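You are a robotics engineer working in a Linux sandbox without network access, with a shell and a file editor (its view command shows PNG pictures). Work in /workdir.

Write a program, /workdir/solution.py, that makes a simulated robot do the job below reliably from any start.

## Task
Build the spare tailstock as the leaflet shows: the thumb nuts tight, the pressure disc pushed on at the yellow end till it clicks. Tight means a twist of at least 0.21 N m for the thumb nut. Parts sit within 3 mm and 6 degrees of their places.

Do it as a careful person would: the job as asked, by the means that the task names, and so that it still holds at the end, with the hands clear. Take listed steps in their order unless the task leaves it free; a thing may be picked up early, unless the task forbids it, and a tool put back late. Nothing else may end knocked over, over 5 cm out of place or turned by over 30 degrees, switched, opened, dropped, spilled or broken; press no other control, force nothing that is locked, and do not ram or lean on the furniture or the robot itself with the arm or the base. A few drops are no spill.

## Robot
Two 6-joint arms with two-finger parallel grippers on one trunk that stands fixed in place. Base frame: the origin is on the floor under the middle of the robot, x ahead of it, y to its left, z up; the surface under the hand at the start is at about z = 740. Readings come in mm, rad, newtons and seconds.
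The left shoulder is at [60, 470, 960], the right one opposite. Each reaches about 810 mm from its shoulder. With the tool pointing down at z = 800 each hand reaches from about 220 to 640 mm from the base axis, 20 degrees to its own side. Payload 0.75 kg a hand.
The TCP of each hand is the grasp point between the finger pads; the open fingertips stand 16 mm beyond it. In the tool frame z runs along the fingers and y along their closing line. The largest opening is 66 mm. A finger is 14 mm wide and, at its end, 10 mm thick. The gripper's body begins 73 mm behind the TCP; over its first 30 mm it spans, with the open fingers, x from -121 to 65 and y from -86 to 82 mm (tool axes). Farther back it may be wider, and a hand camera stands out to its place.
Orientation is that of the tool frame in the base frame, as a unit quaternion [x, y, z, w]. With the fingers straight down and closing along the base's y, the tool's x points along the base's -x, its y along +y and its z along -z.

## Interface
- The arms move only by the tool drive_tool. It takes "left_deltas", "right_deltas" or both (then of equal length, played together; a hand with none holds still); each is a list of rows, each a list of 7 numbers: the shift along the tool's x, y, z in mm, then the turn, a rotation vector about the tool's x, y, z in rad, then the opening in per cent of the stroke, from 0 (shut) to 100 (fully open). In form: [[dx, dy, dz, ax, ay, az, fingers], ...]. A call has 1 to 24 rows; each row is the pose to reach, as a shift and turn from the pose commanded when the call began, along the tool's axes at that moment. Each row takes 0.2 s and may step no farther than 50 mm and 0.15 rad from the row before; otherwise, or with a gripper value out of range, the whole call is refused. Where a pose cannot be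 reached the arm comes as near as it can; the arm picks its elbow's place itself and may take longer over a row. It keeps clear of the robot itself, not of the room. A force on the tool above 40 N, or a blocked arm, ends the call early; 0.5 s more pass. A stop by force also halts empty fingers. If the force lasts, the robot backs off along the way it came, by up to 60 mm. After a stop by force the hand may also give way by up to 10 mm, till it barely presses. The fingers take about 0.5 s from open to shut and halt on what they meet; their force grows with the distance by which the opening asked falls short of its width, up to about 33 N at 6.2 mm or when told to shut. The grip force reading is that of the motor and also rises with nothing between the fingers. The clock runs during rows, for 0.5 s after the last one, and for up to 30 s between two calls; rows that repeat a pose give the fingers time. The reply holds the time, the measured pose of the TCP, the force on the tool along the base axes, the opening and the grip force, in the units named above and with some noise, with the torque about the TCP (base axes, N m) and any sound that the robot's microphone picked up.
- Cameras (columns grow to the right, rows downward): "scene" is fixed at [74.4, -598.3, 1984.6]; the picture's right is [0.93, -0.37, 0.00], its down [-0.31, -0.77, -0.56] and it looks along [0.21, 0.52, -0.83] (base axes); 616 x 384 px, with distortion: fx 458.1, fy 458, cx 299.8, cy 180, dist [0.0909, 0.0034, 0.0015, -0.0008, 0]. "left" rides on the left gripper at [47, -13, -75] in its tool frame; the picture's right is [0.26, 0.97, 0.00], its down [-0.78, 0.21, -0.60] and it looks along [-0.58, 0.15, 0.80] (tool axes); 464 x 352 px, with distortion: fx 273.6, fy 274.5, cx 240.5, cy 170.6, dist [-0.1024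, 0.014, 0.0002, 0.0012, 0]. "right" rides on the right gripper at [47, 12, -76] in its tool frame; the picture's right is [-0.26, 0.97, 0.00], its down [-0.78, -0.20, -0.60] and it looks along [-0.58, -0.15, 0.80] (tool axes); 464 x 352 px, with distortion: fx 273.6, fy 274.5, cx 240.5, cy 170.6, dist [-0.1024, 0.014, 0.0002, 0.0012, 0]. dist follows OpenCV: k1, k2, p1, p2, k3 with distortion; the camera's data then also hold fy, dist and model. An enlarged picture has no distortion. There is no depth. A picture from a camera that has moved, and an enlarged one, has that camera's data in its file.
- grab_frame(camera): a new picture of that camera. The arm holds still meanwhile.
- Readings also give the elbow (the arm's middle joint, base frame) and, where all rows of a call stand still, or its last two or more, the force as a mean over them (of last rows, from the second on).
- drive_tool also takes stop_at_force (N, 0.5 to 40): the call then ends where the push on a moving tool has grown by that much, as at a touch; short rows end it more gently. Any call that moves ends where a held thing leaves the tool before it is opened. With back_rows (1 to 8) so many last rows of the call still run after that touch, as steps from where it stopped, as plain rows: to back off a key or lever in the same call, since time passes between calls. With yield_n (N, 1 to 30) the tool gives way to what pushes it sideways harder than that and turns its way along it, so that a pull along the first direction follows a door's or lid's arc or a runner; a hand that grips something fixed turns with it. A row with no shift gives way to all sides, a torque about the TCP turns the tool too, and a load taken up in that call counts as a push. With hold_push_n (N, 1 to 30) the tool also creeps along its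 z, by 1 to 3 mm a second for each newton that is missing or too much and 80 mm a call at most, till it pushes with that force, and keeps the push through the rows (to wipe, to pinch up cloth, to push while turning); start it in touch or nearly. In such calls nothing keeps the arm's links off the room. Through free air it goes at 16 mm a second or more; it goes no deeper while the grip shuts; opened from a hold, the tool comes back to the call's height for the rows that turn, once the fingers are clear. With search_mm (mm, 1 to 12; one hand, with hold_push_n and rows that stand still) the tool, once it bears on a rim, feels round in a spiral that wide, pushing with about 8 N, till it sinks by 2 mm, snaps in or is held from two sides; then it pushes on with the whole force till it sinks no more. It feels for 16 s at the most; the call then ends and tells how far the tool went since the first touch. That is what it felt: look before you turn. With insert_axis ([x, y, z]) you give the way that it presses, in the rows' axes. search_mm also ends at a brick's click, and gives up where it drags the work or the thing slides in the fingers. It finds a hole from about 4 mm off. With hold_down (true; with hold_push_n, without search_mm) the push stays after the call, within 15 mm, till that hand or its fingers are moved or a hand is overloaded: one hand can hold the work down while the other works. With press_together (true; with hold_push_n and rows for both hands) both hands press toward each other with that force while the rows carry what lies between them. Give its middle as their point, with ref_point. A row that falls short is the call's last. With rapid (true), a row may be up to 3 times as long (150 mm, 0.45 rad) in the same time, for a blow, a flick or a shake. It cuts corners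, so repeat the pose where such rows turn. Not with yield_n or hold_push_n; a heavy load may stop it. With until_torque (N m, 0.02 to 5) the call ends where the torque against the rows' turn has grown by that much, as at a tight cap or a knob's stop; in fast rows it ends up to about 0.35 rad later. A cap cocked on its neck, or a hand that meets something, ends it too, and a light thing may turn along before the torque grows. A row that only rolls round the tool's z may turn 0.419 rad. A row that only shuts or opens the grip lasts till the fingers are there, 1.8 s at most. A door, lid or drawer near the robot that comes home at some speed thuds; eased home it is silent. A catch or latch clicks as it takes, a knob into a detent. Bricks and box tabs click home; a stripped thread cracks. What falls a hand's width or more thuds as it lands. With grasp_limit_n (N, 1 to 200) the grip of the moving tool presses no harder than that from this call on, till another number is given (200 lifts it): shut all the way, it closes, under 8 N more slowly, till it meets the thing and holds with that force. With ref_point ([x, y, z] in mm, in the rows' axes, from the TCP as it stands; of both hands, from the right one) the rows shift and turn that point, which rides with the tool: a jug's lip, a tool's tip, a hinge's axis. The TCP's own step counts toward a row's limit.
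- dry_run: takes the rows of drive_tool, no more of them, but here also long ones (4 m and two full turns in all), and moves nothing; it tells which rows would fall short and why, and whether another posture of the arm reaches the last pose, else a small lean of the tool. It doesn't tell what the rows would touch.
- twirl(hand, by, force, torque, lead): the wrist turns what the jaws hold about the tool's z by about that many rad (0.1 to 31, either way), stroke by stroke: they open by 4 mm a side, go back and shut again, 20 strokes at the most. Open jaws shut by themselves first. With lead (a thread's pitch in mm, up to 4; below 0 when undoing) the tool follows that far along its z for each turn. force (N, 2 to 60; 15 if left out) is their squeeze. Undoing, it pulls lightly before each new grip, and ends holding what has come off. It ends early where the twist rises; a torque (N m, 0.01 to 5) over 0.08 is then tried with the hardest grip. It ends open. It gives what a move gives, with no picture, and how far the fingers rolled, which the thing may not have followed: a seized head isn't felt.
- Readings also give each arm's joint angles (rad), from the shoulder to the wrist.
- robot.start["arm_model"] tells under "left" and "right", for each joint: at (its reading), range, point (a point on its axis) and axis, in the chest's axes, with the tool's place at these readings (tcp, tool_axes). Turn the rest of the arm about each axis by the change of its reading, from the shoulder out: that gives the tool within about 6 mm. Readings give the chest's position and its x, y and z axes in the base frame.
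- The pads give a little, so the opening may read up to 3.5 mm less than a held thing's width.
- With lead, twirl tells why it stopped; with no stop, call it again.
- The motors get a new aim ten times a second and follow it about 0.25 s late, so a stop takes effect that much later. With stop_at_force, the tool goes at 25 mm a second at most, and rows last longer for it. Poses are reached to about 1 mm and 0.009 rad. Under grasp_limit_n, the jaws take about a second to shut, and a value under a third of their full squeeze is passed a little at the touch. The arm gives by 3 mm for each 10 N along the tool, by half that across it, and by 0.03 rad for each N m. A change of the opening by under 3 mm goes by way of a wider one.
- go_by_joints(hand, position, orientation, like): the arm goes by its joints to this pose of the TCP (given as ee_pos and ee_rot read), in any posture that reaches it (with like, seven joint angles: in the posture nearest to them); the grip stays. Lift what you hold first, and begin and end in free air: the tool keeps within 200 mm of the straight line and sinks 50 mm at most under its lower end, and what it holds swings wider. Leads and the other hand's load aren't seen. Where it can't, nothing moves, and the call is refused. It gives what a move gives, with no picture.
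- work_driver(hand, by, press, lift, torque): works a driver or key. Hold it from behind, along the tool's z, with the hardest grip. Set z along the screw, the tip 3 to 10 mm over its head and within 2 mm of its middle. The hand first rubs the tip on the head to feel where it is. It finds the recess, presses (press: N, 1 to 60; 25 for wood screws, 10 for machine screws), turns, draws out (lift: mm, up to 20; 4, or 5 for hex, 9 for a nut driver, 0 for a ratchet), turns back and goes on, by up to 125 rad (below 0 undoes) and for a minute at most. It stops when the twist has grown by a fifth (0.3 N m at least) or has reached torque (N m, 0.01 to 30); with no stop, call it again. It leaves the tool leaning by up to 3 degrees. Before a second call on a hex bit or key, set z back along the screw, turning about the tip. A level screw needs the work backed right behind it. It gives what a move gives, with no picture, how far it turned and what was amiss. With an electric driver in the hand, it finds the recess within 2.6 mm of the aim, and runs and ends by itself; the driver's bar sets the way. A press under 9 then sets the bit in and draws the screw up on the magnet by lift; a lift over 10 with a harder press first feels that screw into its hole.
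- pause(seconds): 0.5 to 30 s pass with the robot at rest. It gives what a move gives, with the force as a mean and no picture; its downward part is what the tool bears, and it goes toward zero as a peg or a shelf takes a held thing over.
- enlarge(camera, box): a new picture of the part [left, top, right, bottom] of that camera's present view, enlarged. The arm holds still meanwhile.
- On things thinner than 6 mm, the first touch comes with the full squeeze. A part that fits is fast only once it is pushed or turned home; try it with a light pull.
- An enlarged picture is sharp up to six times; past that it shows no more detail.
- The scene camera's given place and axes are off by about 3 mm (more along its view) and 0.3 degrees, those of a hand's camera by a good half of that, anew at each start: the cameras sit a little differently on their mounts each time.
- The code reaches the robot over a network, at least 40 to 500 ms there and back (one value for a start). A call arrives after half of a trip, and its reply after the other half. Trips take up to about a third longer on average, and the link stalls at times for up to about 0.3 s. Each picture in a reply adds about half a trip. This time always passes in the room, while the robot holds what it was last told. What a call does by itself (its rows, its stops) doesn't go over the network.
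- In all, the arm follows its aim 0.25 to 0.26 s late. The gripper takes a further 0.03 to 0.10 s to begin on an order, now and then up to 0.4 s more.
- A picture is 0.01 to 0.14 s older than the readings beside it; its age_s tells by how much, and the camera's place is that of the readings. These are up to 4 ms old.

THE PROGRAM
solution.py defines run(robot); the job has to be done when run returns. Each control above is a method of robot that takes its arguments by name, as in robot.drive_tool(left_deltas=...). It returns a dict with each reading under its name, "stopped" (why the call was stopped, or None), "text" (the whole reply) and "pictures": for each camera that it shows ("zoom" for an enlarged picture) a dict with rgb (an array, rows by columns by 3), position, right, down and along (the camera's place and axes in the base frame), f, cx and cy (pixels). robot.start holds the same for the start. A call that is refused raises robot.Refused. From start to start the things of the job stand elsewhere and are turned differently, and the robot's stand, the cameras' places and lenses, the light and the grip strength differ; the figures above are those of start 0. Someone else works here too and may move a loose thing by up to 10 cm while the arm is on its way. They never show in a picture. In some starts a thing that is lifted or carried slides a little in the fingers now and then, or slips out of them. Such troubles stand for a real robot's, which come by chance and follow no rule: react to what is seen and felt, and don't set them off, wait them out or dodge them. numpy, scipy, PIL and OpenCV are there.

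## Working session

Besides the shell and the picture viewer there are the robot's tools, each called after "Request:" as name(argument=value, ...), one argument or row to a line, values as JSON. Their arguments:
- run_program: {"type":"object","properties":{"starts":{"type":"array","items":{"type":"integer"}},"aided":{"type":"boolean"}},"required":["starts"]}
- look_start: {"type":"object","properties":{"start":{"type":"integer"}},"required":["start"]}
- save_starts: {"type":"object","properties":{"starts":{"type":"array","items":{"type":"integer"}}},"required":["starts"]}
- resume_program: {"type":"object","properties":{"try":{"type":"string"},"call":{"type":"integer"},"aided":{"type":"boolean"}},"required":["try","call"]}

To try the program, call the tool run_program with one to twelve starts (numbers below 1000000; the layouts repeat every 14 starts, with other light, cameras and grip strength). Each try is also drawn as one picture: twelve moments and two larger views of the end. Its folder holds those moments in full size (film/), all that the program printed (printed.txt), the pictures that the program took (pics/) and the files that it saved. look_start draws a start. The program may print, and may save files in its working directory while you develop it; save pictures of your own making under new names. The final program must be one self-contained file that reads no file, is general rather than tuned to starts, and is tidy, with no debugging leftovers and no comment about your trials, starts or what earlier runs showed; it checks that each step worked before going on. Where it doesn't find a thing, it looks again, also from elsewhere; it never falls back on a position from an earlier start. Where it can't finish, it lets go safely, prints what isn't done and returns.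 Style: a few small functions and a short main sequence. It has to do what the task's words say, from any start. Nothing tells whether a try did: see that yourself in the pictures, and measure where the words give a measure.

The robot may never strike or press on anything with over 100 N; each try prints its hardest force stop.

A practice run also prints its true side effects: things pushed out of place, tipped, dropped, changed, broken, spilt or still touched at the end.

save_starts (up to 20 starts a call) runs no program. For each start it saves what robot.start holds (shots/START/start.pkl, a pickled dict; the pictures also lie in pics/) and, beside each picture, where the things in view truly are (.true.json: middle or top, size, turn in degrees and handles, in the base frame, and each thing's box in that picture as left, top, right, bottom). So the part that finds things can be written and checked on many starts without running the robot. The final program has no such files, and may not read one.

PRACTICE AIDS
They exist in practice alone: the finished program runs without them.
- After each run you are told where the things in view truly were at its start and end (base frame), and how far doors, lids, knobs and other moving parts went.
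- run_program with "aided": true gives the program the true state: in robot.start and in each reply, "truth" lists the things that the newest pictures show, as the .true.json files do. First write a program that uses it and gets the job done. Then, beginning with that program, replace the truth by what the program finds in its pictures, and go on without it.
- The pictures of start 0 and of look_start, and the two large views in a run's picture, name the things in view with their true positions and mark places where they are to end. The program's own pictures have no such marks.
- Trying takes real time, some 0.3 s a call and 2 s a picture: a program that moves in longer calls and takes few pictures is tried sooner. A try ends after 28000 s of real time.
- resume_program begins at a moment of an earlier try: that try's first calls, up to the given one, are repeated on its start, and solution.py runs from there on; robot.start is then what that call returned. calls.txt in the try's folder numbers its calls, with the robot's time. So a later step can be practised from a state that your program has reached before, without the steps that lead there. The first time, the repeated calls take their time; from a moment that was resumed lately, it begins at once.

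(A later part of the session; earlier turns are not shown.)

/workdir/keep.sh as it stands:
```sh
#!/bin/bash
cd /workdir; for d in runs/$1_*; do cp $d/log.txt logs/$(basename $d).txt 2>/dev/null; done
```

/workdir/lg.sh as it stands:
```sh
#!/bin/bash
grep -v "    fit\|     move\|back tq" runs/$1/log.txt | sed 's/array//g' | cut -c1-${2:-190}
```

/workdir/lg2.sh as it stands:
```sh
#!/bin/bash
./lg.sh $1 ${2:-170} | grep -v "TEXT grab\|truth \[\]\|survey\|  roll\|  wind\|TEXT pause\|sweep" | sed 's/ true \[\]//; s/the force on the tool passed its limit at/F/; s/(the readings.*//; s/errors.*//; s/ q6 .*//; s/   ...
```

Request:
run_program(
  starts=[308,309,310,311,312,313,314,315,316,317,318,319],
)

```text
start 308: the program ran to its end; ended at 1833 s after 885 calls; force stops 0; side effects: none; picture: runs/034_start308/film.png
truly, at the start (base frame, mm): 
truly, at the end (base frame, mm): bearing half middle [441.0, 200.0, 782.0], turned 89.0 degrees; bearing half middle [440.0, 99.0, 803.0], turned -90.0 degrees; bearing block middle [440.0, 99.0, 777.0], turned -90.0 degrees; bearing cap middle [440.0, 99.0, 817.0], turned 90.0 degrees; bearing half middle [440.0, 99.0, 782.0], turned -91.0 degrees; bearing half middle [441.0, 200.0, 803.0], turned 90.0 degrees; bearing block middle [440.0, 199.0, 777.0], turned 90.0 degrees; bearing cap middle [441.0, 199.0, 817.0], turned 90.0 degrees; steel spindle middle [440.0, 135.0, 792.0], turned 179.0 degrees; thumb nut middle [395.0, 100.0, 825.0], turned 46.0 degrees; thumb nut middle [485.0, 100.0, 825.0], turned -125.0 degrees; thumb nut middle [395.0, 200.0, 825.0], turned -39.0 degrees; thumb nut middle [485.0, 200.0, 825.0], turned -21.0 degrees; pressure disc middle [439.0, 41.0,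 792.0], turned 179.0 degrees
[884 1832s] real time 2839

start 309: the program ran to its end; ended at 1959 s after 859 calls; force stops 0; side effects: none; picture: runs/034_start309/film.png
truly, at the start (base frame, mm): 
truly, at the end (base frame, mm): bearing half middle [441.0, 150.0, 782.0], turned -90.0 degrees; bearing half middle [441.0, 150.0, 803.0], turned 90.0 degrees; bearing block middle [441.0, 149.0, 777.0], turned -90.0 degrees; bearing cap middle [440.0, 49.0, 817.0], turned -90.0 degrees; bearing half middle [440.0, 50.0, 782.0], turned -90.0 degrees; bearing half middle [440.0, 50.0, 803.0], turned -90.0 degrees; bearing block middle [439.0, 50.0, 777.0], turned 90.0 degrees; bearing cap middle [441.0, 149.0, 817.0], turned -90.0 degrees; steel spindle middle [440.0, 85.0, 792.0], turned 180.0 degrees; thumb nut middle [485.0, 50.0, 825.0], turned -158.0 degrees; thumb nut middle [485.0, 150.0, 825.0], turned 15.0 degrees; thumb nut middle [395.0, 50.0, 825.0], turned -165.0 degrees; thumb nut middle [395.0, 150.0, 825.0], turned -167.0 degrees; pressure disc middle [439.0, -9.0, 792.0], turned 180.0 degrees
[858 1957s] real time 2804

start 310: the program ran to its end; ended at 1940 s after 883 calls; force stops 0; side effects: none; picture: runs/034_start310/film.png
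truly, at the start (base frame, mm): 
truly, at the end (base frame, mm): bearing half middle [441.0, 51.0, 782.0], turned 90.0 degrees; bearing half middle [441.0, -50.0, 803.0], turned -90.0 degrees; bearing block middle [441.0, 50.0, 777.0], turned 90.0 degrees; bearing cap middle [440.0, 49.0, 817.0], turned 90.0 degrees; bearing half middle [441.0, -50.0, 782.0], turned 90.0 degrees; bearing half middle [441.0, 50.0, 803.0], turned 90.0 degrees; bearing block middle [441.0, -49.0, 777.0], turned 90.0 degrees; bearing cap middle [441.0, -49.0, 817.0], turned -90.0 degrees; steel spindle middle [441.0, -15.0, 792.0], turned 0.0 degrees; thumb nut middle [485.0, 50.0, 825.0], turned 69.0 degrees; thumb nut middle [395.0, 50.0, 825.0], turned -63.0 degrees; thumb nut middle [395.0, -50.0, 825.0], turned -61.0 degrees; thumb nut middle [485.0, -50.0, 825.0], turned 13.0 degrees; pressure disc middle [441.0, -109.0, 792.0], turned 180.0 degrees
[882 1939s] real time 3000

start 311: the program ran to its end; ended at 2011 s after 921 calls; force stops 0; side effects: none; picture: runs/034_start311/film.png
truly, at the start (base frame, mm): bearing half middle [520.0, 502.0, 750.0], turned -89.0 degrees; bearing half middle [432.0, -196.0, 750.0], turned -113.0 degrees; bearing block middle [341.0, 340.0, 761.0], turned 132.0 degrees; bearing cap middle [540.0, -206.0, 759.0], turned -150.0 degrees; bearing half middle [452.0, 393.0, 750.0], turned -50.0 degrees; bearing half middle [629.0, -196.0, 750.0], turned -85.0 degrees; bearing block middle [415.0, 509.0, 761.0], turned 168.0 degrees; bearing cap middle [550.0, -45.0, 759.0], turned 66.0 degrees; steel spindle middle [601.0, 240.0, 773.0], turned 176.0 degrees; thumb nut middle [428.0, -101.0, 753.0], turned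 127.0 degrees; thumb nut middle [324.0, -181.0, 762.0], turned -85.0 degrees; thumb nut middle [320.0, -239.0, 762.0], turned -15.0 degrees; thumb nut middle [362.0, -327.0, 753.0], turned 148.0 degrees; pressure disc middle [589.0, 79.0, 777.0], turned 178.0 degrees; nut board middle [333.0, -180.0, 748.0], turned -91.0 degrees; spindle rest middle [597.0, 196.0, 755.0], turned -94.0 degrees
truly, at the end (base frame, mm): bearing half middle [440.0, 99.0, 782.0], turned -90.0 degrees; bearing half middle [440.0, 100.0, 803.0], turned 90.0 degrees; bearing block middle [440.0, 199.0, 777.0], turned 90.0 degrees; bearing cap middle [441.0, 99.0, 817.0], turned -90.0 degrees; bearing half middle [441.0, 200.0, 782.0], turned -90.0 degrees; bearing half middle [441.0, 200.0, 803.0], turned -90.0 degrees; bearing block middle [441.0, 99.0, 777.0], turned -90.0 degrees; bearing cap middle [441.0, 199.0, 817.0], turned 90.0 degrees; steel spindle middle [440.0, 135.0, 792.0], turned 180.0 degrees; thumb nut middle [395.0, 100.0, 825.0], turned -41.0 degrees; thumb nut middle [485.0, 200.0, 825.0], turned -168.0 degrees; thumb nut middle [395.0, 200.0, 825.0], turned -97.0 degrees; thumb nut middle [485.0, 100.0, 825.0], turned 52.0 degrees; pressure disc middle [440.0, 41.0, 792.0], turned 180.0 degrees
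[920 2010s] real time 3133

start 312: the program ran to its end; ended at 1605 s after 800 calls; force stops 0; side effects: none; picture: runs/034_start312/film.png
truly, at the start (base frame, mm): 
truly, at the end (base frame, mm): bearing half middle [440.0, 149.0, 782.0], turned -90.0 degrees; bearing half middle [440.0, 149.0, 803.0], turned -90.0 degrees; bearing block middle [441.0, 149.0, 777.0], turned -90.0 degrees; bearing cap middle [441.0, 149.0, 817.0], turned -90.0 degrees; bearing half middle [440.0, 250.0, 782.0], turned 90.0 degrees; bearing half middle [440.0, 250.0, 803.0], turned 90.0 degrees; bearing block middle [440.0, 249.0, 777.0], turned -90.0 degrees; bearing cap middle [441.0, 249.0, 817.0], turned -90.0 degrees; steel spindle middle [440.0, 185.0, 792.0], turned 180.0 degrees; thumb nut middle [395.0, 250.0, 825.0], turned -114.0 degrees; thumb nut middle [485.0, 250.0, 825.0], turned -166.0 degrees; thumb nut middle [485.0, 150.0, 825.0], turned -49.0 degrees; thumb nut middle [395.0, 150.0, 825.0], turned -28.0 degrees; pressure disc middle [440.0, 91.0, 792.0], turned 180.0 degrees
[799 1604s] real time 2324

start 313: the program ran to its end; ended at 1720 s after 826 calls; force stops 0; side effects: none; picture: runs/034_start313/film.png
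truly, at the start (base frame, mm): bearing half middle [453.0, 308.0, 750.0], turned 15.0 degrees; bearing half middle [385.0, -151.0, 750.0], turned -101.0 degrees; bearing block middle [318.0, 424.0, 761.0], turned -158.0 degrees; bearing cap middle [391.0, -44.0, 759.0], turned -94.0 degrees; bearing half middle [251.0, 309.0, 750.0], turned 31.0 degrees; bearing half middle [448.0, -236.0, 750.0], turned -108.0 degrees; bearing block middle [496.0, 509.0, 761.0], turned -6.0 degrees; bearing cap middle [495.0, -100.0, 759.0], turned -173.0 degrees; steel spindle middle [541.0, 203.0, 773.0], turned -174.0 degrees; thumb nut middle [256.0, 40.0, 753.0], turned -90.0 degrees; thumb nut middle [285.0, -105.0, 762.0], turned -90.0 degrees; thumb nut middle [347.0, -205.0, 753.0], turned -179.0 degrees; thumb nut middle [351.0, -302.0, 753.0], turned -126.0 degrees; pressure disc middle [559.0, 43.0, 777.0], turned -171.0 degrees; nut board middle [285.0, -130.0, 748.0], turned -90.0 degrees; spindle rest middle [545.0, 160.0, 755.0], turned -84.0 degrees
truly, at the end (base frame, mm): bearing half middle [389.0, 99.0, 782.0], turned 89.0 degrees; bearing half middle [391.0, 200.0, 803.0], turned 90.0 degrees; bearing block middle [391.0, 199.0, 777.0], turned -90.0 degrees; bearing cap middle [391.0, 99.0, 817.0], turned 90.0 degrees; bearing half middle [391.0, 200.0, 782.0], turned 89.0 degrees; bearing half middle [390.0, 99.0, 803.0], turned 90.0 degrees; bearing block middle [390.0, 99.0, 777.0], turned 90.0 degrees; bearing cap middle [391.0, 199.0, 817.0], turned -90.0 degrees; steel spindle middle [390.0, 134.0, 793.0], turned 179.0 degrees; thumb nut middle [435.0, 200.0, 825.0], turned 97.0 degrees; thumb nut middle [345.0, 200.0, 825.0], turned 5.0 degrees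; thumb nut middle [345.0, 100.0, 825.0], turned 29.0 degrees; thumb nut middle [435.0, 100.0, 825.0], turned 156.0 degrees; pressure disc middle [389.0, 41.0, 793.0], turned 179.0 degrees
[825 1719s] real time 2538

start 314: the program ran to its end; ended at 1849 s after 894 calls; force stops 0; side effects: none; picture: runs/034_start314/film.png
truly, at the start (base frame, mm): 
truly, at the end (base frame, mm): bearing half middle [390.0, 99.0, 782.0], turned 89.0 degrees; bearing half middle [390.0, 99.0, 803.0], turned 90.0 degrees; bearing block middle [391.0, 200.0, 777.0], turned 90.0 degrees; bearing cap middle [391.0, 199.0, 817.0], turned -90.0 degrees; bearing half middle [391.0, 200.0, 782.0], turned -90.0 degrees; bearing half middle [390.0, 200.0, 803.0], turned 90.0 degrees; bearing block middle [391.0, 99.0, 777.0], turned 90.0 degrees; bearing cap middle [390.0, 99.0, 817.0], turned 90.0 degrees; steel spindle middle [390.0, 135.0, 792.0], turned 179.0 degrees; thumb nut middle [345.0, 100.0, 825.0], turned 164.0 degrees; thumb nut middle [435.0, 100.0, 825.0], turned 172.0 degrees; thumb nut middle [345.0, 200.0, 825.0], turned 78.0 degrees; thumb nut middle [435.0, 200.0, 825.0], turned -28.0 degrees; pressure disc middle [389.0, 41.0, 792.0], turned 179.0 degrees
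[893 1849s] real time 2868

start 315: the program ran to its end; ended at 1564 s after 851 calls; force stops 1, the hardest at 40 N; side effects: none; picture: runs/034_start315/film.png
truly, at the start (base frame, mm): bearing half middle [559.0, 400.0, 750.0], turned 127.0 degrees; bearing half middle [427.0, -152.0, 750.0], turned -82.0 degrees; bearing block middle [322.0, 499.0, 761.0], turned -158.0 degrees; bearing cap middle [631.0, -231.0, 759.0], turned 17.0 degrees; bearing half middle [459.0, 497.0, 750.0], turned 0.0 degrees; bearing half middle [497.0, -119.0, 750.0], turned -109.0 degrees; bearing block middle [306.0, 275.0, 761.0], turned -36.0 degrees; bearing cap middle [514.0, 30.0, 759.0], turned -79.0 degrees; steel spindle middle [623.0, 235.0, 773.0], turned 179.0 degrees; thumb nut middle [411.0, 4.0, 753.0], turned -173.0 degrees; thumb nut middle [289.0, -59.0, 753.0], turned -113.0 degrees; thumb nut middle [490.0, -55.0, 753.0], turned 101.0 degrees; thumb nut middle [421.0, -218.0, 753.0], turned -135.0 degrees; pressure disc middle [621.0, 73.0, 777.0], turned -178.0 degrees; nut board middle [335.0, -80.0, 748.0], turned -90.0 degrees; spindle rest middle [621.0, 191.0, 755.0], turned -91.0 degrees
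truly, at the end (base frame, mm): bearing half middle [440.0, 249.0, 782.0], turned 90.0 degrees; bearing half middle [440.0, 250.0, 803.0], turned -90.0 degrees; bearing block middle [440.0, 249.0, 777.0], turned -90.0 degrees; bearing cap middle [441.0, 249.0, 817.0], turned 90.0 degrees; bearing half middle [440.0, 150.0, 782.0], turned -90.0 degrees; bearing half middle [440.0, 149.0, 803.0], turned 90.0 degrees; bearing block middle [440.0, 150.0, 777.0], turned 90.0 degrees; bearing cap middle [441.0, 149.0, 817.0], turned -90.0 degrees; steel spindle middle [440.0, 184.0, 792.0], turned 180.0 degrees; thumb nut middle [395.0, 250.0, 825.0], turned -30.0 degrees; thumb nut middle [485.0, 250.0, 825.0], turned 86.0 degrees; thumb nut middle [395.0, 150.0, 825.0], turned -15.0 degrees; thumb nut middle [485.0, 150.0, 825.0], turned 136.0 degrees; pressure disc middle [440.0, 91.0, 792.0], turned 180.0 degrees
[850 1564s] real time 2338

start 316: the simulator could not run this start; take another

start 317: the simulator could not run this start; take another

start 318: the program ran to its end; ended at 1641 s after 801 calls; force stops 4, the hardest at 40 N; side effects: none; picture: runs/034_start318/film.png
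truly, at the start (base frame, mm): bearing half middle [566.0, 260.0, 750.0], turned -171.0 degrees; bearing half middle [443.0, -283.0, 750.0], turned -89.0 degrees; bearing block middle [342.0, 213.0, 761.0], turned 85.0 degrees; bearing cap middle [378.0, -131.0, 759.0], turned -83.0 degrees; bearing half middle [313.0, 147.0, 750.0], turned 112.0 degrees; bearing half middle [538.0, -355.0, 750.0], turned -86.0 degrees; bearing block middle [300.0, 388.0, 761.0], turned -89.0 degrees; bearing cap middle [554.0, -261.0, 759.0], turned 180.0 degrees; steel spindle middle [534.0, 31.0, 773.0], turned -178.0 degrees; thumb nut middle [275.0, -136.0, 753.0], turned -69.0 degrees; thumb nut middle [232.0, -244.0, 753.0], turned 79.0 degrees; thumb nut middle [342.0, -317.0, 753.0], turned -72.0 degrees; thumb nut middle [501.0, -425.0, 753.0], turned 54.0 degrees; pressure disc middle [538.0, -130.0, 777.0], turned -176.0 degrees; nut board middle [285.0, -280.0, 748.0], turned -90.0 degrees; spindle rest middle [534.0, -13.0, 755.0], turned -88.0 degrees
truly, at the end (base frame, mm): bearing half middle [391.0, 50.0, 782.0], turned -90.0 degrees; bearing half middle [391.0, -50.0, 803.0], turned -90.0 degrees; bearing block middle [390.0, -51.0, 777.0], turned -90.0 degrees; bearing cap middle [390.0, 49.0, 817.0], turned -90.0 degrees; bearing half middle [391.0, -51.0, 782.0], turned -90.0 degrees; bearing half middle [390.0, 50.0, 803.0], turned 90.0 degrees; bearing block middle [391.0, 50.0, 777.0], turned 90.0 degrees; bearing cap middle [391.0, -50.0, 817.0], turned -90.0 degrees; steel spindle middle [391.0, -15.0, 792.0], turned 1.0 degrees; thumb nut middle [435.0, 50.0, 825.0], turned 117.0 degrees; thumb nut middle [345.0, -50.0, 825.0], turned 23.0 degrees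; thumb nut middle [345.0, 50.0, 825.0], turned 49.0 degrees; thumb nut middle [435.0, -50.0, 825.0], turned 91.0 degrees; pressure disc middle [391.0, -109.0, 792.0], turned 179.0 degrees
[800 1641s] real time 2558

start 319: the simulator could not run this start; take another
```

```bash
cd /workdir && ./keep.sh 034; ls runs | grep 034; for s in 308 309 310 311 312 313 314 315 318; do echo "== $s: $(grep -c SLIPPED runs/034_start$s/log.txt) slips, $(grep -c 'taken False' runs/034_start$s/log.txt) missed grasps, $(grep -c 'mounted False' runs/034_start$s/log.txt) failed mounts, $(grep -c 'SEATED.*False' runs/034_start$s/log.txt) not seated, $(grep -c STOPPED runs/034_start$s/log.txt) stops, $(grep -c '\] search' runs/034_start$s/log.txt) searches, $(grep -c 'thud' runs/034_start$s/log.txt) thuds"; done; cat runs/034_start308/printed.txt | head; df -h /workdir | tail -1
```

```text
034_start308
034_start309
034_start310
034_start311
034_start312
034_start313
034_start314
034_start315
034_start316
034_start317
034_start318
034_start319
== 308: 0 slips, 0 missed grasps, 0 failed mounts, 0 not seated, 0 stops, 0 searches, 0 thuds
== 309: 0 slips, 1 missed grasps, 0 failed mounts, 0 not seated, 0 stops, 0 searches, 0 thuds
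== 310: 3 slips, 0 missed grasps, 0 failed mounts, 0 not seated, 2 stops, 3 searches, 1 thuds
== 311: 0 slips, 0 missed grasps, 0 failed mounts, 0 not seated, 0 stops, 0 searches, 0 thuds
== 312: 0 slips, 0 missed grasps, 0 failed mounts, 0 not seated, 0 stops, 0 searches, 0 thuds
== 313: 0 slips, 0 missed grasps, 0 failed mounts, 0 not seated, 0 stops, 0 searches, 0 thuds
== 314: 0 slips, 0 missed grasps, 0 failed mounts, 0 not seated, 0 stops, 1 searches, 0 thuds
== 315: 0 slips, 1 missed grasps, 0 failed mounts, 0 not seated, 1 stops, 0 searches, 0 thuds
== 318: 1 slips, 0 missed grasps, 0 failed mounts, 0 not seated, 5 stops, 1 searches, 0 thuds
[884 1832s] real time 2839
/dev/vda        252G  9.0G   73G  11% /
```

```bash
cd /workdir && ls runs/034_start316 runs/034_start317 runs/034_start319 | head -30; ls runs/034_start316 | wc -l; for s in 316 317 319; do echo == $s; tail -5 runs/034_start$s/log.txt | cut -c1-250; done
```

```text
runs/034_start316:
c0066.state
c0085.state
c0106.state
c0129.state
c0155.state
c0174.state
c0272.state
c0315.state
c0337.state
c0380.state
c0493.state
c0626.state
log.txt
moves.pkl
o0017.jpg
o0019.jpg
o0021.jpg
o0026.jpg
o0028.jpg
o0030.jpg
o0032.jpg
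o0037.jpg
o0042.jpg
o0046.jpg
o0050.jpg
o0054.jpg
o0058.jpg
o0062.jpg
o0066.jpg
596
== 316
[926 2233s]     fit nut 0.44/104 moved [-0.08  0.08 -0.08] 2.7
[926 2233s]     fit nut 0.42/92 moved [-0.07  2.92 -0.13] 3.1
[926 2233s]     fit nut 0.19/50 moved [-13.2   -9.14   0.3 ] 0.5
[926 2233s]   confirm False nut  [392. 151. 769.] [392. 150. 769.] [ 0. -1. -0.] true []
[926 2233s]     fit nut 0.73/10 moved [-1.41 -0.78  0.01] 9.0
== 317
[878 2014s]       move r 16 by [205.9 -30.8 -53.4] miss [ 0.9  0.8 -0.3] dq [-285  179  -41   81 -722  991] mq [ -1   6 -11   4   6  -6] shift [-1.8 -0.8  0.1] F [6.1, 4.1, -0.2] R 556
[879 2014s]     fit disc 0.63/121 moved [0.05 0.35 0.19] 0.0
[879 2014s]     fit spindle rest 0.80/46 moved [ 0.06 -0.18 -0.06] 0.1
[879 2014s] inspect disc right [632. -72. 777.] -> [(array([634.5, -67.2, 777.1]), 0.0)]
[879 2014s] take disc right at [635. -67. 777.] tool z [ 0.41  0.36 -0.84] cost 5.4 legs 1 w 56 relay None
== 319
[868 2056s]     fit plate 0.82/145 moved [-1.4  -0.31 -1.49] 0.2
[868 2056s]     fit nut board 0.69/76 moved [-0.2   0.32 -0.17] 0.1
[870 2071s]       move r 25 by [ -15.5 -598.7  -74.2] miss [0.6 1.7 0.6] dq [-1843  -380   764     3  -383   -36] mq [ 4 -6  5  2 -3  4] shift [-1.2  0.8  0.6] F [0.2, 0.4, -0.5] R 339
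[871 2076s]       move l 17 by [   1.3 -322.8   68.2] miss [ 0.2 -0.2 -0.7] dq [-1274  -297    41    -6   259   -58] mq [ 1  0  2 -1 -5 -4] shift [ 2.  -3.1 -4.3] F [-0.4, 1.2, -1.3] R 328
[872 2076s]     fit plate 0.85/37 moved [ 0.06  0.01 -0.02] 0.0
```

```bash
cd /workdir && for s in 310 318 315; do echo "== $s"; ./lg2.sh 034_start$s 220 | grep -B2 -A4 "SLIPPED\|STOPPED" | grep -v "=====" | cut -c1-200 | head -60; done
```

```text
== 310
[173 426s] taken True width 19.4 of 20
[173 426s] heave 1299 -> 1165 20
[174 432s] STOPPED drive_tool stopped in row 16 (left hand): the held thing left the tool; the commanded pose is now the measured one
[174 432s] SLIPPED spindle from [571. 23. 776.] at [546. 91. 816.] w 0.2 rows 26
[177 435s] again ['spindle'] [546. 91. 816.]
[182 443s] confirm True spindle [573. 26. 773.] [572. 28. 773.] [-0. -1. -0.]
[182 443s] search [546. 91. 740.] [('spindle', (([572., 28., 773.]), -0.0))]
[186 458s] confirm True spindle [573. 25. 773.] [573. 24. 773.] [-0. -1. -0.]
--
[192 485s] heave 1262 -> 1118 20
[193 491s] TEXT drive_tool ['heard: thud']
[193 491s] SLIPPED spindle from [571. 38. 777.] at [467. 232. 865.] w 0.0 rows 23
[196 494s] again ['spindle'] [467. 232. 865.]
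[207 530s] confirm True spindle [310. 312. 755.] [311. 311. 755.] [-0. -1. -0.]
[207 530s] search [467. 232. 740.] [('spindle', (([311., 311., 755.]), -0.0))]
[210 547s] confirm True spindle [311. 310. 755.] [311. 309. 755.] [-0. -1. -0.]
--
[599 1399s] take nut right at [ 309. -283. 762.] tool z [ 0.13 -0.12 -0.98] cost 4.2 legs 1 w 27.2 relay None
[604 1412s] taken True width 26.5 of 27.2
[606 1417s] STOPPED drive_tool stopped in row 9 (right hand): the held thing left the tool; the commanded pose is now the measured one
[606 1417s] SLIPPED nut from [ 307. -284. 810.] at [ 401. -174. 844.] w 0.2 rows 17
[609 1419s] again ['nut'] [ 401. -174. 844.]
[614 1427s] confirm True nut [ 374. -272. 754.] [ 374. -274. 754.] [-0. -1. 0.]
[614 1427s] search [ 401. -174. 740.] [('nut', (([ 374., -274., 754.]), 0.0))]
[617 1444s] confirm True nut [ 280. -333. 754.] [ 281. -332. 754.] [ 0. -0. 1.]
== 318
[408 963s] take nut right at [ 336. -317. 754.] tool z [-0.04 -0.08 -1. ] cost 3.8 legs 1 w 27.2 relay None
[413 974s] taken True width 26.8 of 27.2
[423 995s] STOPPED drive_tool stopped in row 17 (right hand): F 40 N 
[424 997s] STOPPED drive_tool stopped in row 4 (right hand): F 40 N 
[427 1001s] STOPPED drive_tool stopped in row 3 (right hand): F 40 N 
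[428 1002s] STOPPED drive_tool stopped in row 4 (right hand): F 40 N 
[430 1005s] STOPPED drive_tool stopped in row 4 (right hand): the held thing left the tool; the commanded pose is now the measured one
[430 1005s] SLIPPED nut from [335. 49. 857.] at [336. 52. 911.] w 0.0 rows 4
[433 1008s] again ['nut'] [336. 52. 911.]
[442 1035s] confirm True nut odd [340. 49. 828.] [338. 51. 831.] [-0.01 -0. 1. ]
[442 1035s] search [336. 52. 740.] [('nut', (([338., 51., 831.]), 1.0))]
[445 1046s] confirm True nut odd [337. 50. 832.] [337. 51. 832.] [-0.01 0.02 1. ]
== 315
[118 248s] take spindle left at [620. 236. 773.] tool z [ 0.45 -0.43 -0.78] cost 4.1 legs 1 w 20 relay None
[123 256s] taken True width 19.4 of 20
[125 260s] STOPPED drive_tool stopped in row 5 (left hand): F 40 N 
[137 278s] mounted True [ 1.37 -1.56 0.8 -0.77 -0.29 0.08] tool [1.29 9.26 7.24]
[140 283s] SEATED leave True [ 0.66 -1.74 1.28 -0.48 0.94 -0.05] tool [ 0.11 17.65 50.65]
[144 302s] inspect shell right [ 413. -154. 750.] -> [(([ 425.1, -148.8, 750.4]), -1.0)]
```

```bash
cd /workdir && for s in 316 317 319; do echo "== $s"; grep "=====" runs/034_start$s/log.txt | sed 's/errors.*//' | tr '\n' ';' | sed 's/=====//g'; echo; ls -l --time-style=full-iso runs/034_start$s/log.txt | cut -c30-; grep -c SLIPPED runs/034_start$s/log.txt; done; ls -l --time-style=full-iso runs/034_start3*/log.txt | cut -c40-
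```

```text
== 316
[66 194s]  0 a block real 240 ;[85 229s]  1 a block real 294 ;[106 268s]  2 a lower shell real 339 ;[129 317s]  3 a lower shell real 442 ;[155 374s]  4 the spindle real 540 ;[174 406s]  5 an upper shell real 593 ;[272 655s]  6 an upper shell real 1020 ;[315 761s]  7 a cap real 1226 ;[337 808s]  8 a cap real 1310 ;[380 909s]  9 a thumb nut real 1453 ;[493 1151s]  10 a thumb nut real 1804 ;[626 1379s]  11 a thumb nut real 2109 ;
02 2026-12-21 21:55:22.661148390 +0000 runs/034_start316/log.txt
0
== 317
[30 66s]  0 a block real 98 ;[70 157s]  1 a block real 239 ;[94 209s]  2 a lower shell real 303 ;[189 518s]  3 a lower shell real 918 ;[232 690s]  4 the spindle real 1387 ;[256 747s]  5 an upper shell real 1485 ;[281 801s]  6 an upper shell real 1577 ;[308 855s]  7 a cap real 1665 ;[336 916s]  8 a cap real 1750 ;[360 974s]  9 a thumb nut real 1823 ;[504 1329s]  10 a thumb nut real 2323 ;[613 1543s]  11 a thumb nut real 2582 ;[729 1736s]  12 a thumb nut real 2933 ;[877 2008s]  13 the pressure disc real 3371 ;
14 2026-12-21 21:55:23.133148407 +0000 runs/034_start317/log.txt
1
== 319
[28 74s]  0 a block real 105 ;[63 152s]  1 a block real 228 ;[83 194s]  2 a lower shell real 283 ;[103 234s]  3 a lower shell real 340 ;[128 290s]  4 the spindle real 419 ;[149 331s]  5 an upper shell real 475 ;[213 478s]  6 an upper shell real 721 ;[259 596s]  7 a cap real 899 ;[298 693s]  8 a cap real 1065 ;[342 798s]  9 a thumb nut real 1246 ;[479 1109s]  10 a thumb nut real 1854 ;[611 1353s]  11 a thumb nut real 2197 ;[843 1890s]  12 a thumb nut real 3028 ;
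31 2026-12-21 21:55:09.701147944 +0000 runs/034_start319/log.txt
2
-21 21:46:51.802532881 +0000 runs/034_start308/log.txt
-21 21:46:20.485072128 +0000 runs/034_start309/log.txt
-21 21:50:06.579912329 +0000 runs/034_start310/log.txt
-21 21:52:18.775965539 +0000 runs/034_start311/log.txt
-21 21:38:18.590875423 +0000 runs/034_start312/log.txt
-21 21:42:22.270177259 +0000 runs/034_start313/log.txt
-21 21:46:53.401035044 +0000 runs/034_start314/log.txt
-21 21:38:31.322503119 +0000 runs/034_start315/log.txt
-21 21:55:22.661148390 +0000 runs/034_start316/log.txt
-21 21:55:23.133148407 +0000 runs/034_start317/log.txt
-21 21:41:41.899008404 +0000 runs/034_start318/log.txt
-21 21:55:09.701147944 +0000 runs/034_start319/log.txt
```

```bash
cd /workdir && ./lg2.sh 034_start316 200 | awk '/===== 5/{p=1} p' | cut -c1-170 | head -150
```

```text
[174 406s] ===== 5 an upper shell real 593 
[179 428s] inspect shell right [ 500. -201. 751.] -> [(([ 498.5, -201.1, 750.4]), -1.0)]
[179 428s] take shell right at [ 498. -201. 750.] tool z [ 0. -0. -1.] cost 5.6 legs 2 w 34.3 relay [360. -30. 761.]
[184 439s] taken True width 34.5 of 34.3
[198 482s] inspect shell left [362. -30. 750.] -> [(([362.4, -31.2, 750.3]), -1.0)]
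[198 482s] take shell left at [362. -31. 750.] tool z [ 0.17 0. -0.98] cost 3.7 legs 1 w 34.3 relay None
[203 492s] taken True width 34.7 of 34.3
[239 578s] mounted False [ 1.21 -1.05 26.46 -0.27 -0.18 0.03] tool [ 1.12 0.47 23.82]
[248 602s] inspect shell left [361. -30. 750.] -> [(([360.4, -29.8, 750.3]), -1.0)]
[248 602s] take shell left at [360. -30. 750.] tool z [ 0.17 -0. -0.98] cost 4.2 legs 1 w 34.3 relay None
[254 614s] taken True width 34.3 of 34.3
[269 650s] mounted True [ 0.26 -0.01 2.02 0.19 -0.18 0.26] tool [0.12 1.46 1.49]
[272 655s] SEATED leave True [ 0.56 -0.17 0.49 0.81 1.11 0.74] tool [-0.8 6.85 46.41]
[272 655s] ===== 6 an upper shell real 1020 
[277 676s] inspect shell right [ 387. -171. 750.] -> [(([ 387.4, -169.5, 750.4]), -1.0)]
[277 676s] take shell right at [ 387. -170. 750.] tool z [ 0. 0. -1.] cost 5.5 legs 2 w 34.3 relay [380. -20. 761.]
[282 689s] taken True width 34.5 of 34.3
[294 719s] inspect shell left [380. -22. 750.] -> [(([380.1, -21.9, 750.4]), -1.0)]
[294 719s] take shell left at [380. -22. 750.] tool z [ 0.04 -0.08 -1. ] cost 3.6 legs 1 w 34.3 relay None
[299 731s] taken True width 34.5 of 34.3
[312 756s] mounted True [ 0.85 -1.19 0.81 2.57 -0.18 -0.04] tool [ 0.75 -1.22 1.47]
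[315 761s] SEATED leave True [ 0.76 -1.02 0.77 1.46 0.08 0.27] tool [ 1.56 -5.6 45.73]
[315 761s] ===== 7 a cap real 1226 
[318 775s] inspect cap left [302. 30. 759.] -> [(([301.7, 29.5, 758.7]), 1.0)]
[318 775s] take cap left at [302. 30. 759.] tool z [ 0.09 -0.01 -1. ] cost 2.9 legs 1 w 28 relay None
[323 785s] taken True width 27.5 of 28
[334 802s] mounted True [ 1.07 -0.54 1.16 0.12 -0.51 0.32] tool [-0.07 -0.59 35.33]
[337 808s] SEATED leave True [ 0.62 -0.48 1.02 0.07 -0.86 0.28] tool [-2.76 -1.03 78.56]
[337 808s] ===== 8 a cap real 1310 
[341 826s] inspect cap right [531. -60. 759.] -> [(([528.6, -61.7, 758.7]), 1.0)]
[341 826s] take cap right at [529. -62. 759.] tool z [ 0.09 0.33 -0.94] cost 5.2 legs 2 w 28 relay [330. 0. 740.]
[347 839s] taken True width 27.5 of 28
[360 874s] inspect cap left [331. 1. 759.] -> [(([330.5, -0.2, 758.8]), 1.0)]
[360 874s] take cap left at [330. -0. 759.] tool z [-0. -0. -1.] cost 2.6 legs 1 w 28 relay None
[365 883s] taken True width 27.8 of 28
[377 905s] mounted True [ 0.72 -0.81 0.69 -0.02 -0.4 0.08] tool [-0.78 -0.79 33.22]
[380 909s] SEATED leave True [ 0.91 -0.83 0.48 -0.2 -0.44 -0.09] tool [-1.9 -1.01 78.58]
[380 909s] ===== 9 a thumb nut real 1453 
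[386 952s] inspect nut right [ 323. -188. 763.] -> [(([ 322.8, -186.8, 762.5]), 1.0)]
[386 952s] take nut right at [ 323. -187. 763.] tool z [ 0.06 -0.06 -1. ] cost 4.2 legs 2 w 27.2 relay [360. 0. 740.]
[391 971s] taken True width 26.0 of 27.2
[404 1006s] inspect nut left [360. 1. 754.] -> [(([359.8, 0.5, 753.5]), 1.0)]
[404 1006s] take nut left at [360. 0. 754.] tool z [ 0. 0. -1.] cost 2.2 legs 1 w 27.2 relay None
[409 1017s] taken True width 26.2 of 27.2
[419 1035s] mounted True [ 0.36 0.19 7.48 0.13 -0.57 0.1 ] tool [-1.4 -0.87 40.34]
[493 1151s] SEATED tighten True [ 0.36 0.33 1.22 0.82 -0.63 0.14] tool [ 1.37 -0.18 79.67]
[493 1151s] ===== 10 a thumb nut real 1804 
[498 1173s] inspect nut right [405. -59. 753.] -> [(([404.9, -58.4, 753.5]), 1.0)]
[498 1173s] take nut right at [405. -58. 754.] tool z [-0. -0. -1.] cost 4.8 legs 2 w 27.2 relay [380. -20. 740.]
[503 1186s] taken True width 26.8 of 27.2
[515 1216s] inspect nut left [381. -19. 754.] -> [(([379.8, -18.7, 753.5]), 1.0)]
[515 1216s] take nut left at [380. -19. 754.] tool z [ 0.04 -0.08 -1. ] cost 2.7 legs 1 w 27.2 relay None
[520 1228s] taken True width 27.1 of 27.2
[530 1244s] mounted True [ 0.2 0.19 7.39 -0.15 -0.08 -0.08] tool [-0.24 -0.15 37.54]
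[626 1379s] SEATED tighten True [-0.41 0.31 1.36 0.64 0.18 -0.15] tool [-3.93 -2.3 79.92]
[626 1379s] ===== 11 a thumb nut real 2109 
[631 1400s] inspect nut right [ 230. -165. 752.] -> []
[674 1489s] search [ 230. -165. 752.] [('nut', (([ 239., -136., 753.]), 0.3)), ('nut', (([ 272., -174., 752.]), 0.3))]
[677 1506s] inspect nut right [ 272. -174. 752.] -> []
[719 1590s] search [ 272. -174. 752.] [('nut', None)]
[722 1605s] inspect nut right [ 239. -136. 753.] -> []
[768 1714s] search [ 239. -136. 753.] [('nut', (([515., 133., 754.]), -0.0)), ('nut', (([471., 216., 768.]), 0.3))]
[771 1753s] inspect nut left [471. 216. 768.] -> []
[812 1835s] search [471. 216. 768.] [('nut', None)]
[815 1857s] inspect nut left [515. 133. 754.] -> []
[867 1998s] search [515. 133. 754.] [('nut', None), ('nut', None)]
[922 2214s] search [515. 133. 754.] [('nut', None), ('nut', None)]
[926 2233s] confirm False nut [392. 151. 769.] [392. 150. 769.] [ 0. -1. -0.]
```

```bash
cd /workdir && cat ov2.py; grep -n "survey\|search" runs/034_start316/log.txt | cut -c1-420 | head -8; sed -n '/===== 11/,$p' runs/034_start316/log.txt | head -30 | cut -c1-200; ls runs/034_start316 | grep -v "^o\|^p0\|^s0\|^c0"
```

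```text
"""overlays from several runs: RUN start:n ..."""
import sys,cv2,numpy as np,glob
ims=[]
for a in sys.argv[2:]:
    s,n=a.split(':'); d=f'runs/{sys.argv[1]}_start{s}'
    if n=='e': im=cv2.imread(d+'/end.png')
    elif n=='E': im=cv2.imread(d+'/end_scene.png')
    elif n[0]=='p':
        import pickle
        f=min(glob.glob(d+'/p0*.pkl'),key=lambda f:abs(int(f[-8:-4])-int(n[1:]))); n=f[-9:-4]; im=pickle.load(open(f,'rb'))[1]['rgb'][...,::-1].copy()
    else:
        n=min((int(f[-8:-4]) for f in glob.glob(d+'/o*.jpg')),key=lambda k:abs(k-int(n))); im=cv2.imread(f'{d}/o{n:04d}.jpg')
    im=cv2.resize(im,(464,int(464*im.shape[0]/im.shape[1])),interpolation=cv2.INTER_AREA); cv2.putText(im,f'{s}:{n}',(5,20),0,.6,(0,255,255),2); ims.append(im)
cols=min(4,len(ims)); h=max(i.shape[0] for i in ims); w=464
out=np.zeros((h*((len(ims)+cols-1)//cols),w*cols,3),np.uint8)
for k,i in enumerate(ims): out[k//cols*h:k//cols*h+i.shape[0],k%cols*w:k%cols*w+i.shape[1]]=i
cv2.imwrite('tmp/a.png',out)
3:[14 17s] survey pla[408 133] spi[590 219] nut[ 318 -148] cap[549 -74] cap[316  15] she[ 522 -216]F she[ 406 -186]F dis[590 100]S spi[592 264]S nut[422 -74] nut[ 348 -214] nut[ 255 -176]S missing ['block', 'block', 'shell', 'shell', 'nut']
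90:[66 194s] search [420.  50. 740.] [('block', (array([310., 293., 761.]), 1.0)), ('block', (array([375., 434., 761.]), 1.0)), ('shell', (array([500., 289., 751.]), 1.0)), ('shell', (array([475., 457., 750.]), 1.0)), ('nut', (array([ 324., -190.,  763.]), 1.0))]
811:[674 1489s] survey pla[393 146] spi[576 230] nut[ 300 -132] dis[573 112]S nut[ 239 -136]S nut[ 272 -174]S missing []
812:[674 1489s] search [ 230. -165.  752.] [('nut', (array([ 239., -136.,  753.]), 0.3)), ('nut', (array([ 272., -174.,  752.]), 0.3))]
854:[719 1590s] survey pla[393 146] spi[576 230] nut[ 300 -132] dis[573 112]S nut[ 239 -136]S missing ['nut']
855:[719 1590s] search [ 272. -174.  752.] [('nut', None)]
895:[768 1714s] survey pla[393 146] spi[576 230] nut[ 299 -132] dis[573 112]S nut[515 133]S nut[471 216]S missing []
896:[768 1714s] search [ 239. -136.  753.] [('nut', (array([515., 133., 754.]), -0.0)), ('nut', (array([471., 216., 768.]), 0.3))]
[626 1379s] ===== 11 a thumb nut real 2109 errors [-0.1  0.3 -0.6  0.1 -0.5 -1.7] [-2.1 -0.5  0.4  3.5  1.5 -4.1]
[628 1393s]       move l 34 by [-344.   730.    28.1] miss [-0.5 -1.9  0.1] dq [ 2514   180  -385  -111   238 -1637] mq [ 1 -4  7  2  0 -2] shift [-1.7  2.9 -4.1] F [0.2, 2.0, -0.3] R 486
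[630 1400s]       move r 25 by [-22.2 532.6 -99.2] miss [ 4.  -0.6  2.4] dq [1703  435 -183  306 -139 2283] mq [-11  -2  -7   1   8  -5] shift [-1.9  0.6 -0.7] F [2.0, 1.6, 1.8] R 386
[631 1400s]     fit nut board 0.83/24 moved [-1.22 -0.8  -1.17] 0.2
[631 1400s] inspect nut right [ 230. -165.  752.] -> []
[633 1407s]       move r 23 by [-65.  -56.1 177.8] miss [-1.2 -1.  -2.8] dq [  220  -570    44  -303   416 -2227] mq [ 3  0 10 -1 -6  3] shift [-1.3  0.8  1.3] F [0.7, 2.2, 1.2] R 377
[634 1407s]     fit nut board 0.73/77 moved [-1.31  1.06 -0.06] 0.1
[634 1407s]     fit nut 0.69/32 moved [-0.24  0.14 -0.04] 0.1
[635 1411s]       move r 5 by [ 87.5 -57.1  -8.8] miss [-2.3  0.8 -1.7] dq [-364   22    7    3  -37   -5] mq [ 6 -1  7  2 -4  3] shift [-0.7  0.2  2. ] F [-2.4, -2.0, -3.7] R 372
[636 1411s]     fit nut board 0.71/46 moved [-2.33 -0.83 -1.57] 0.3
[636 1411s]     fit nut 0.53/30 moved [-0.56 -0.53  0.36] 2.6
[637 1414s]       move r 6 by [ 10.8 181.2   0.1] miss [ 2.2 -1.5 -0.1] dq [ 281  491 -622   -1  134  -21] mq [-6  0  0 -1  1 -5] shift [-0.7  0.2  2. ] F [3.7, 5.8, 1.9] R 500
[638 1414s]     fit plate 0.83/147 moved [ 0.88 -0.23  0.26] 0.1
[638 1414s]     fit nut board 0.73/53 moved [ 0.28  0.3  -0.37] 0.0
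[638 1414s]     fit nut 0.00/0 moved [0. 0. 0.] 0.0
[639 1419s]       move r 12 by [ -16.7 -343.7    0.6] miss [ 2.6 -0.5  1.5] dq [-854 -769  858   -1  -95   43] mq [-6  4 -8  2  0 -7] shift [-1.3  1.1  1.4] F [-0.8, 0.8, -1.9] R 312
[641 1423s]       move r 10 by [207.9 178.2  -1.4] miss [-3.2  1.3  0.4] dq [  300   860 -1000    -1   144   -31] mq [ 6 -4  5  0  6  3] shift [0.4 0.5 0.7] F [-8.0, -3.9, -3.8] R 524
[643 1425s]       move r 4 by [-27.2 148.1 -17.3] miss [ 2.8 -2.7  0.3] dq [ 275   96  -83   -6 -218   -3] mq [-7  2 -4  0  3 -6] shift [-1.8  2.4  0.4] F [-4.6, -6.6, -3.3] R 536
[644 1425s]     fit plate 0.85/67 moved [ 1.04 -1.62 -1.53] 0.2
[644 1425s]     fit spindle rest 0.78/19 moved [ 0.28 -0.21  0.1 ] 0.0
[644 1425s]     fit disc 0.72/66 moved [0.05 0.08 0.22] 0.0
[645 1432s]       move r 21 by [-182.5 -579.3  -54.6] miss [-2.5  1.6 -1.3] dq [-1551  -571   986     4  -214   -26] mq [ -4  -9  16   3 -11  -4] shift [-0.3  0.6  1.6] F [1.0, -1.5, -2.2] R 339
[647 1441s]       move l 35 by [ 279.2 -734.3   69.9] miss [ 2.7 -2.1 -0.7] dq [-2606  -390   311    -1    76   -40] mq [  2  13 -13   0   3  -1] shift [-3.5  4.8 -4.6] F [3.5, -4.0, 1.4] R 423
[648 1441s]     fit plate 0.82/164 moved [-0.28 -1.16  0.38] 0.1
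[648 1441s]     fit spindle rest 0.80/51 moved [ 0.08 -0.02  0.27] 0.0
[650 1450s]       move l 35 by [-281.2  738.2  -68.5] miss [0.8 1.6 0.1] dq [2602  382 -305    0  -80   43] mq [-3  5 -8  2  3  1] shift [-3.7  4.  -4.9] F [1.1, -4.8, -1.1] R 487
[651 1454s]       move r 13 by [213.5 255.1  71.7] miss [ 0.5  1.1 -0.2] dq [ 903  310 -653   -1  345   39] mq [ 2  4 -5  0  3  1] shift [-0.4  0.3  1.4] F [-2.0, 0.2, -1.6] R 479
[653 1459s]       move r 13 by [-210.7 -257.5  -69.8] miss [ 0.2 -2.6  0.5] dq [-900 -305  641    0 -338  -36] mq [-6  3 -6  0 -1 -5] shift [-0.1  0.9  1.5] F [1.0, -2.1, -1.7] R 339
[655 1467s]       move l 31 by [ 458.8 -740.1   62.3] miss [-1.1  3.6  4.4] dq [-2309   -13  -187     1   102   -33] mq [  5 -19  16   1  -6   3] shift [-1.9  0.5 -7.3] F [0.9, 0.2, 2.0] R 519
[656 1467s]     fit plate 0.82/63 moved [ 0.27  0.84 -0.33] 0.1
log.txt
moves.pkl
pics
printed.txt
solution.py
```

```bash
cd /workdir && export OMP_NUM_THREADS=1 && python3 ov2.py 034 316:p62 316:62 316:p386 316:p498 316:p631 316:p634 316:p636 316:p677 316:p680 316:p722 316:p725 316:p638; ls runs/034_start316/pics | head -20; ls runs/034_start316/pics | grep -c .
```

```text
000_left.json
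000_left.png
000_right.json
000_right.png
000_scene.json
000_scene.png
009_zoom.json
009_zoom.png
010_zoom.json
010_zoom.png
011_zoom.json
011_zoom.png
012_zoom.json
012_zoom.png
013_zoom.json
013_zoom.png
014_zoom.json
014_zoom.png
015_zoom.json
015_zoom.png
524
```

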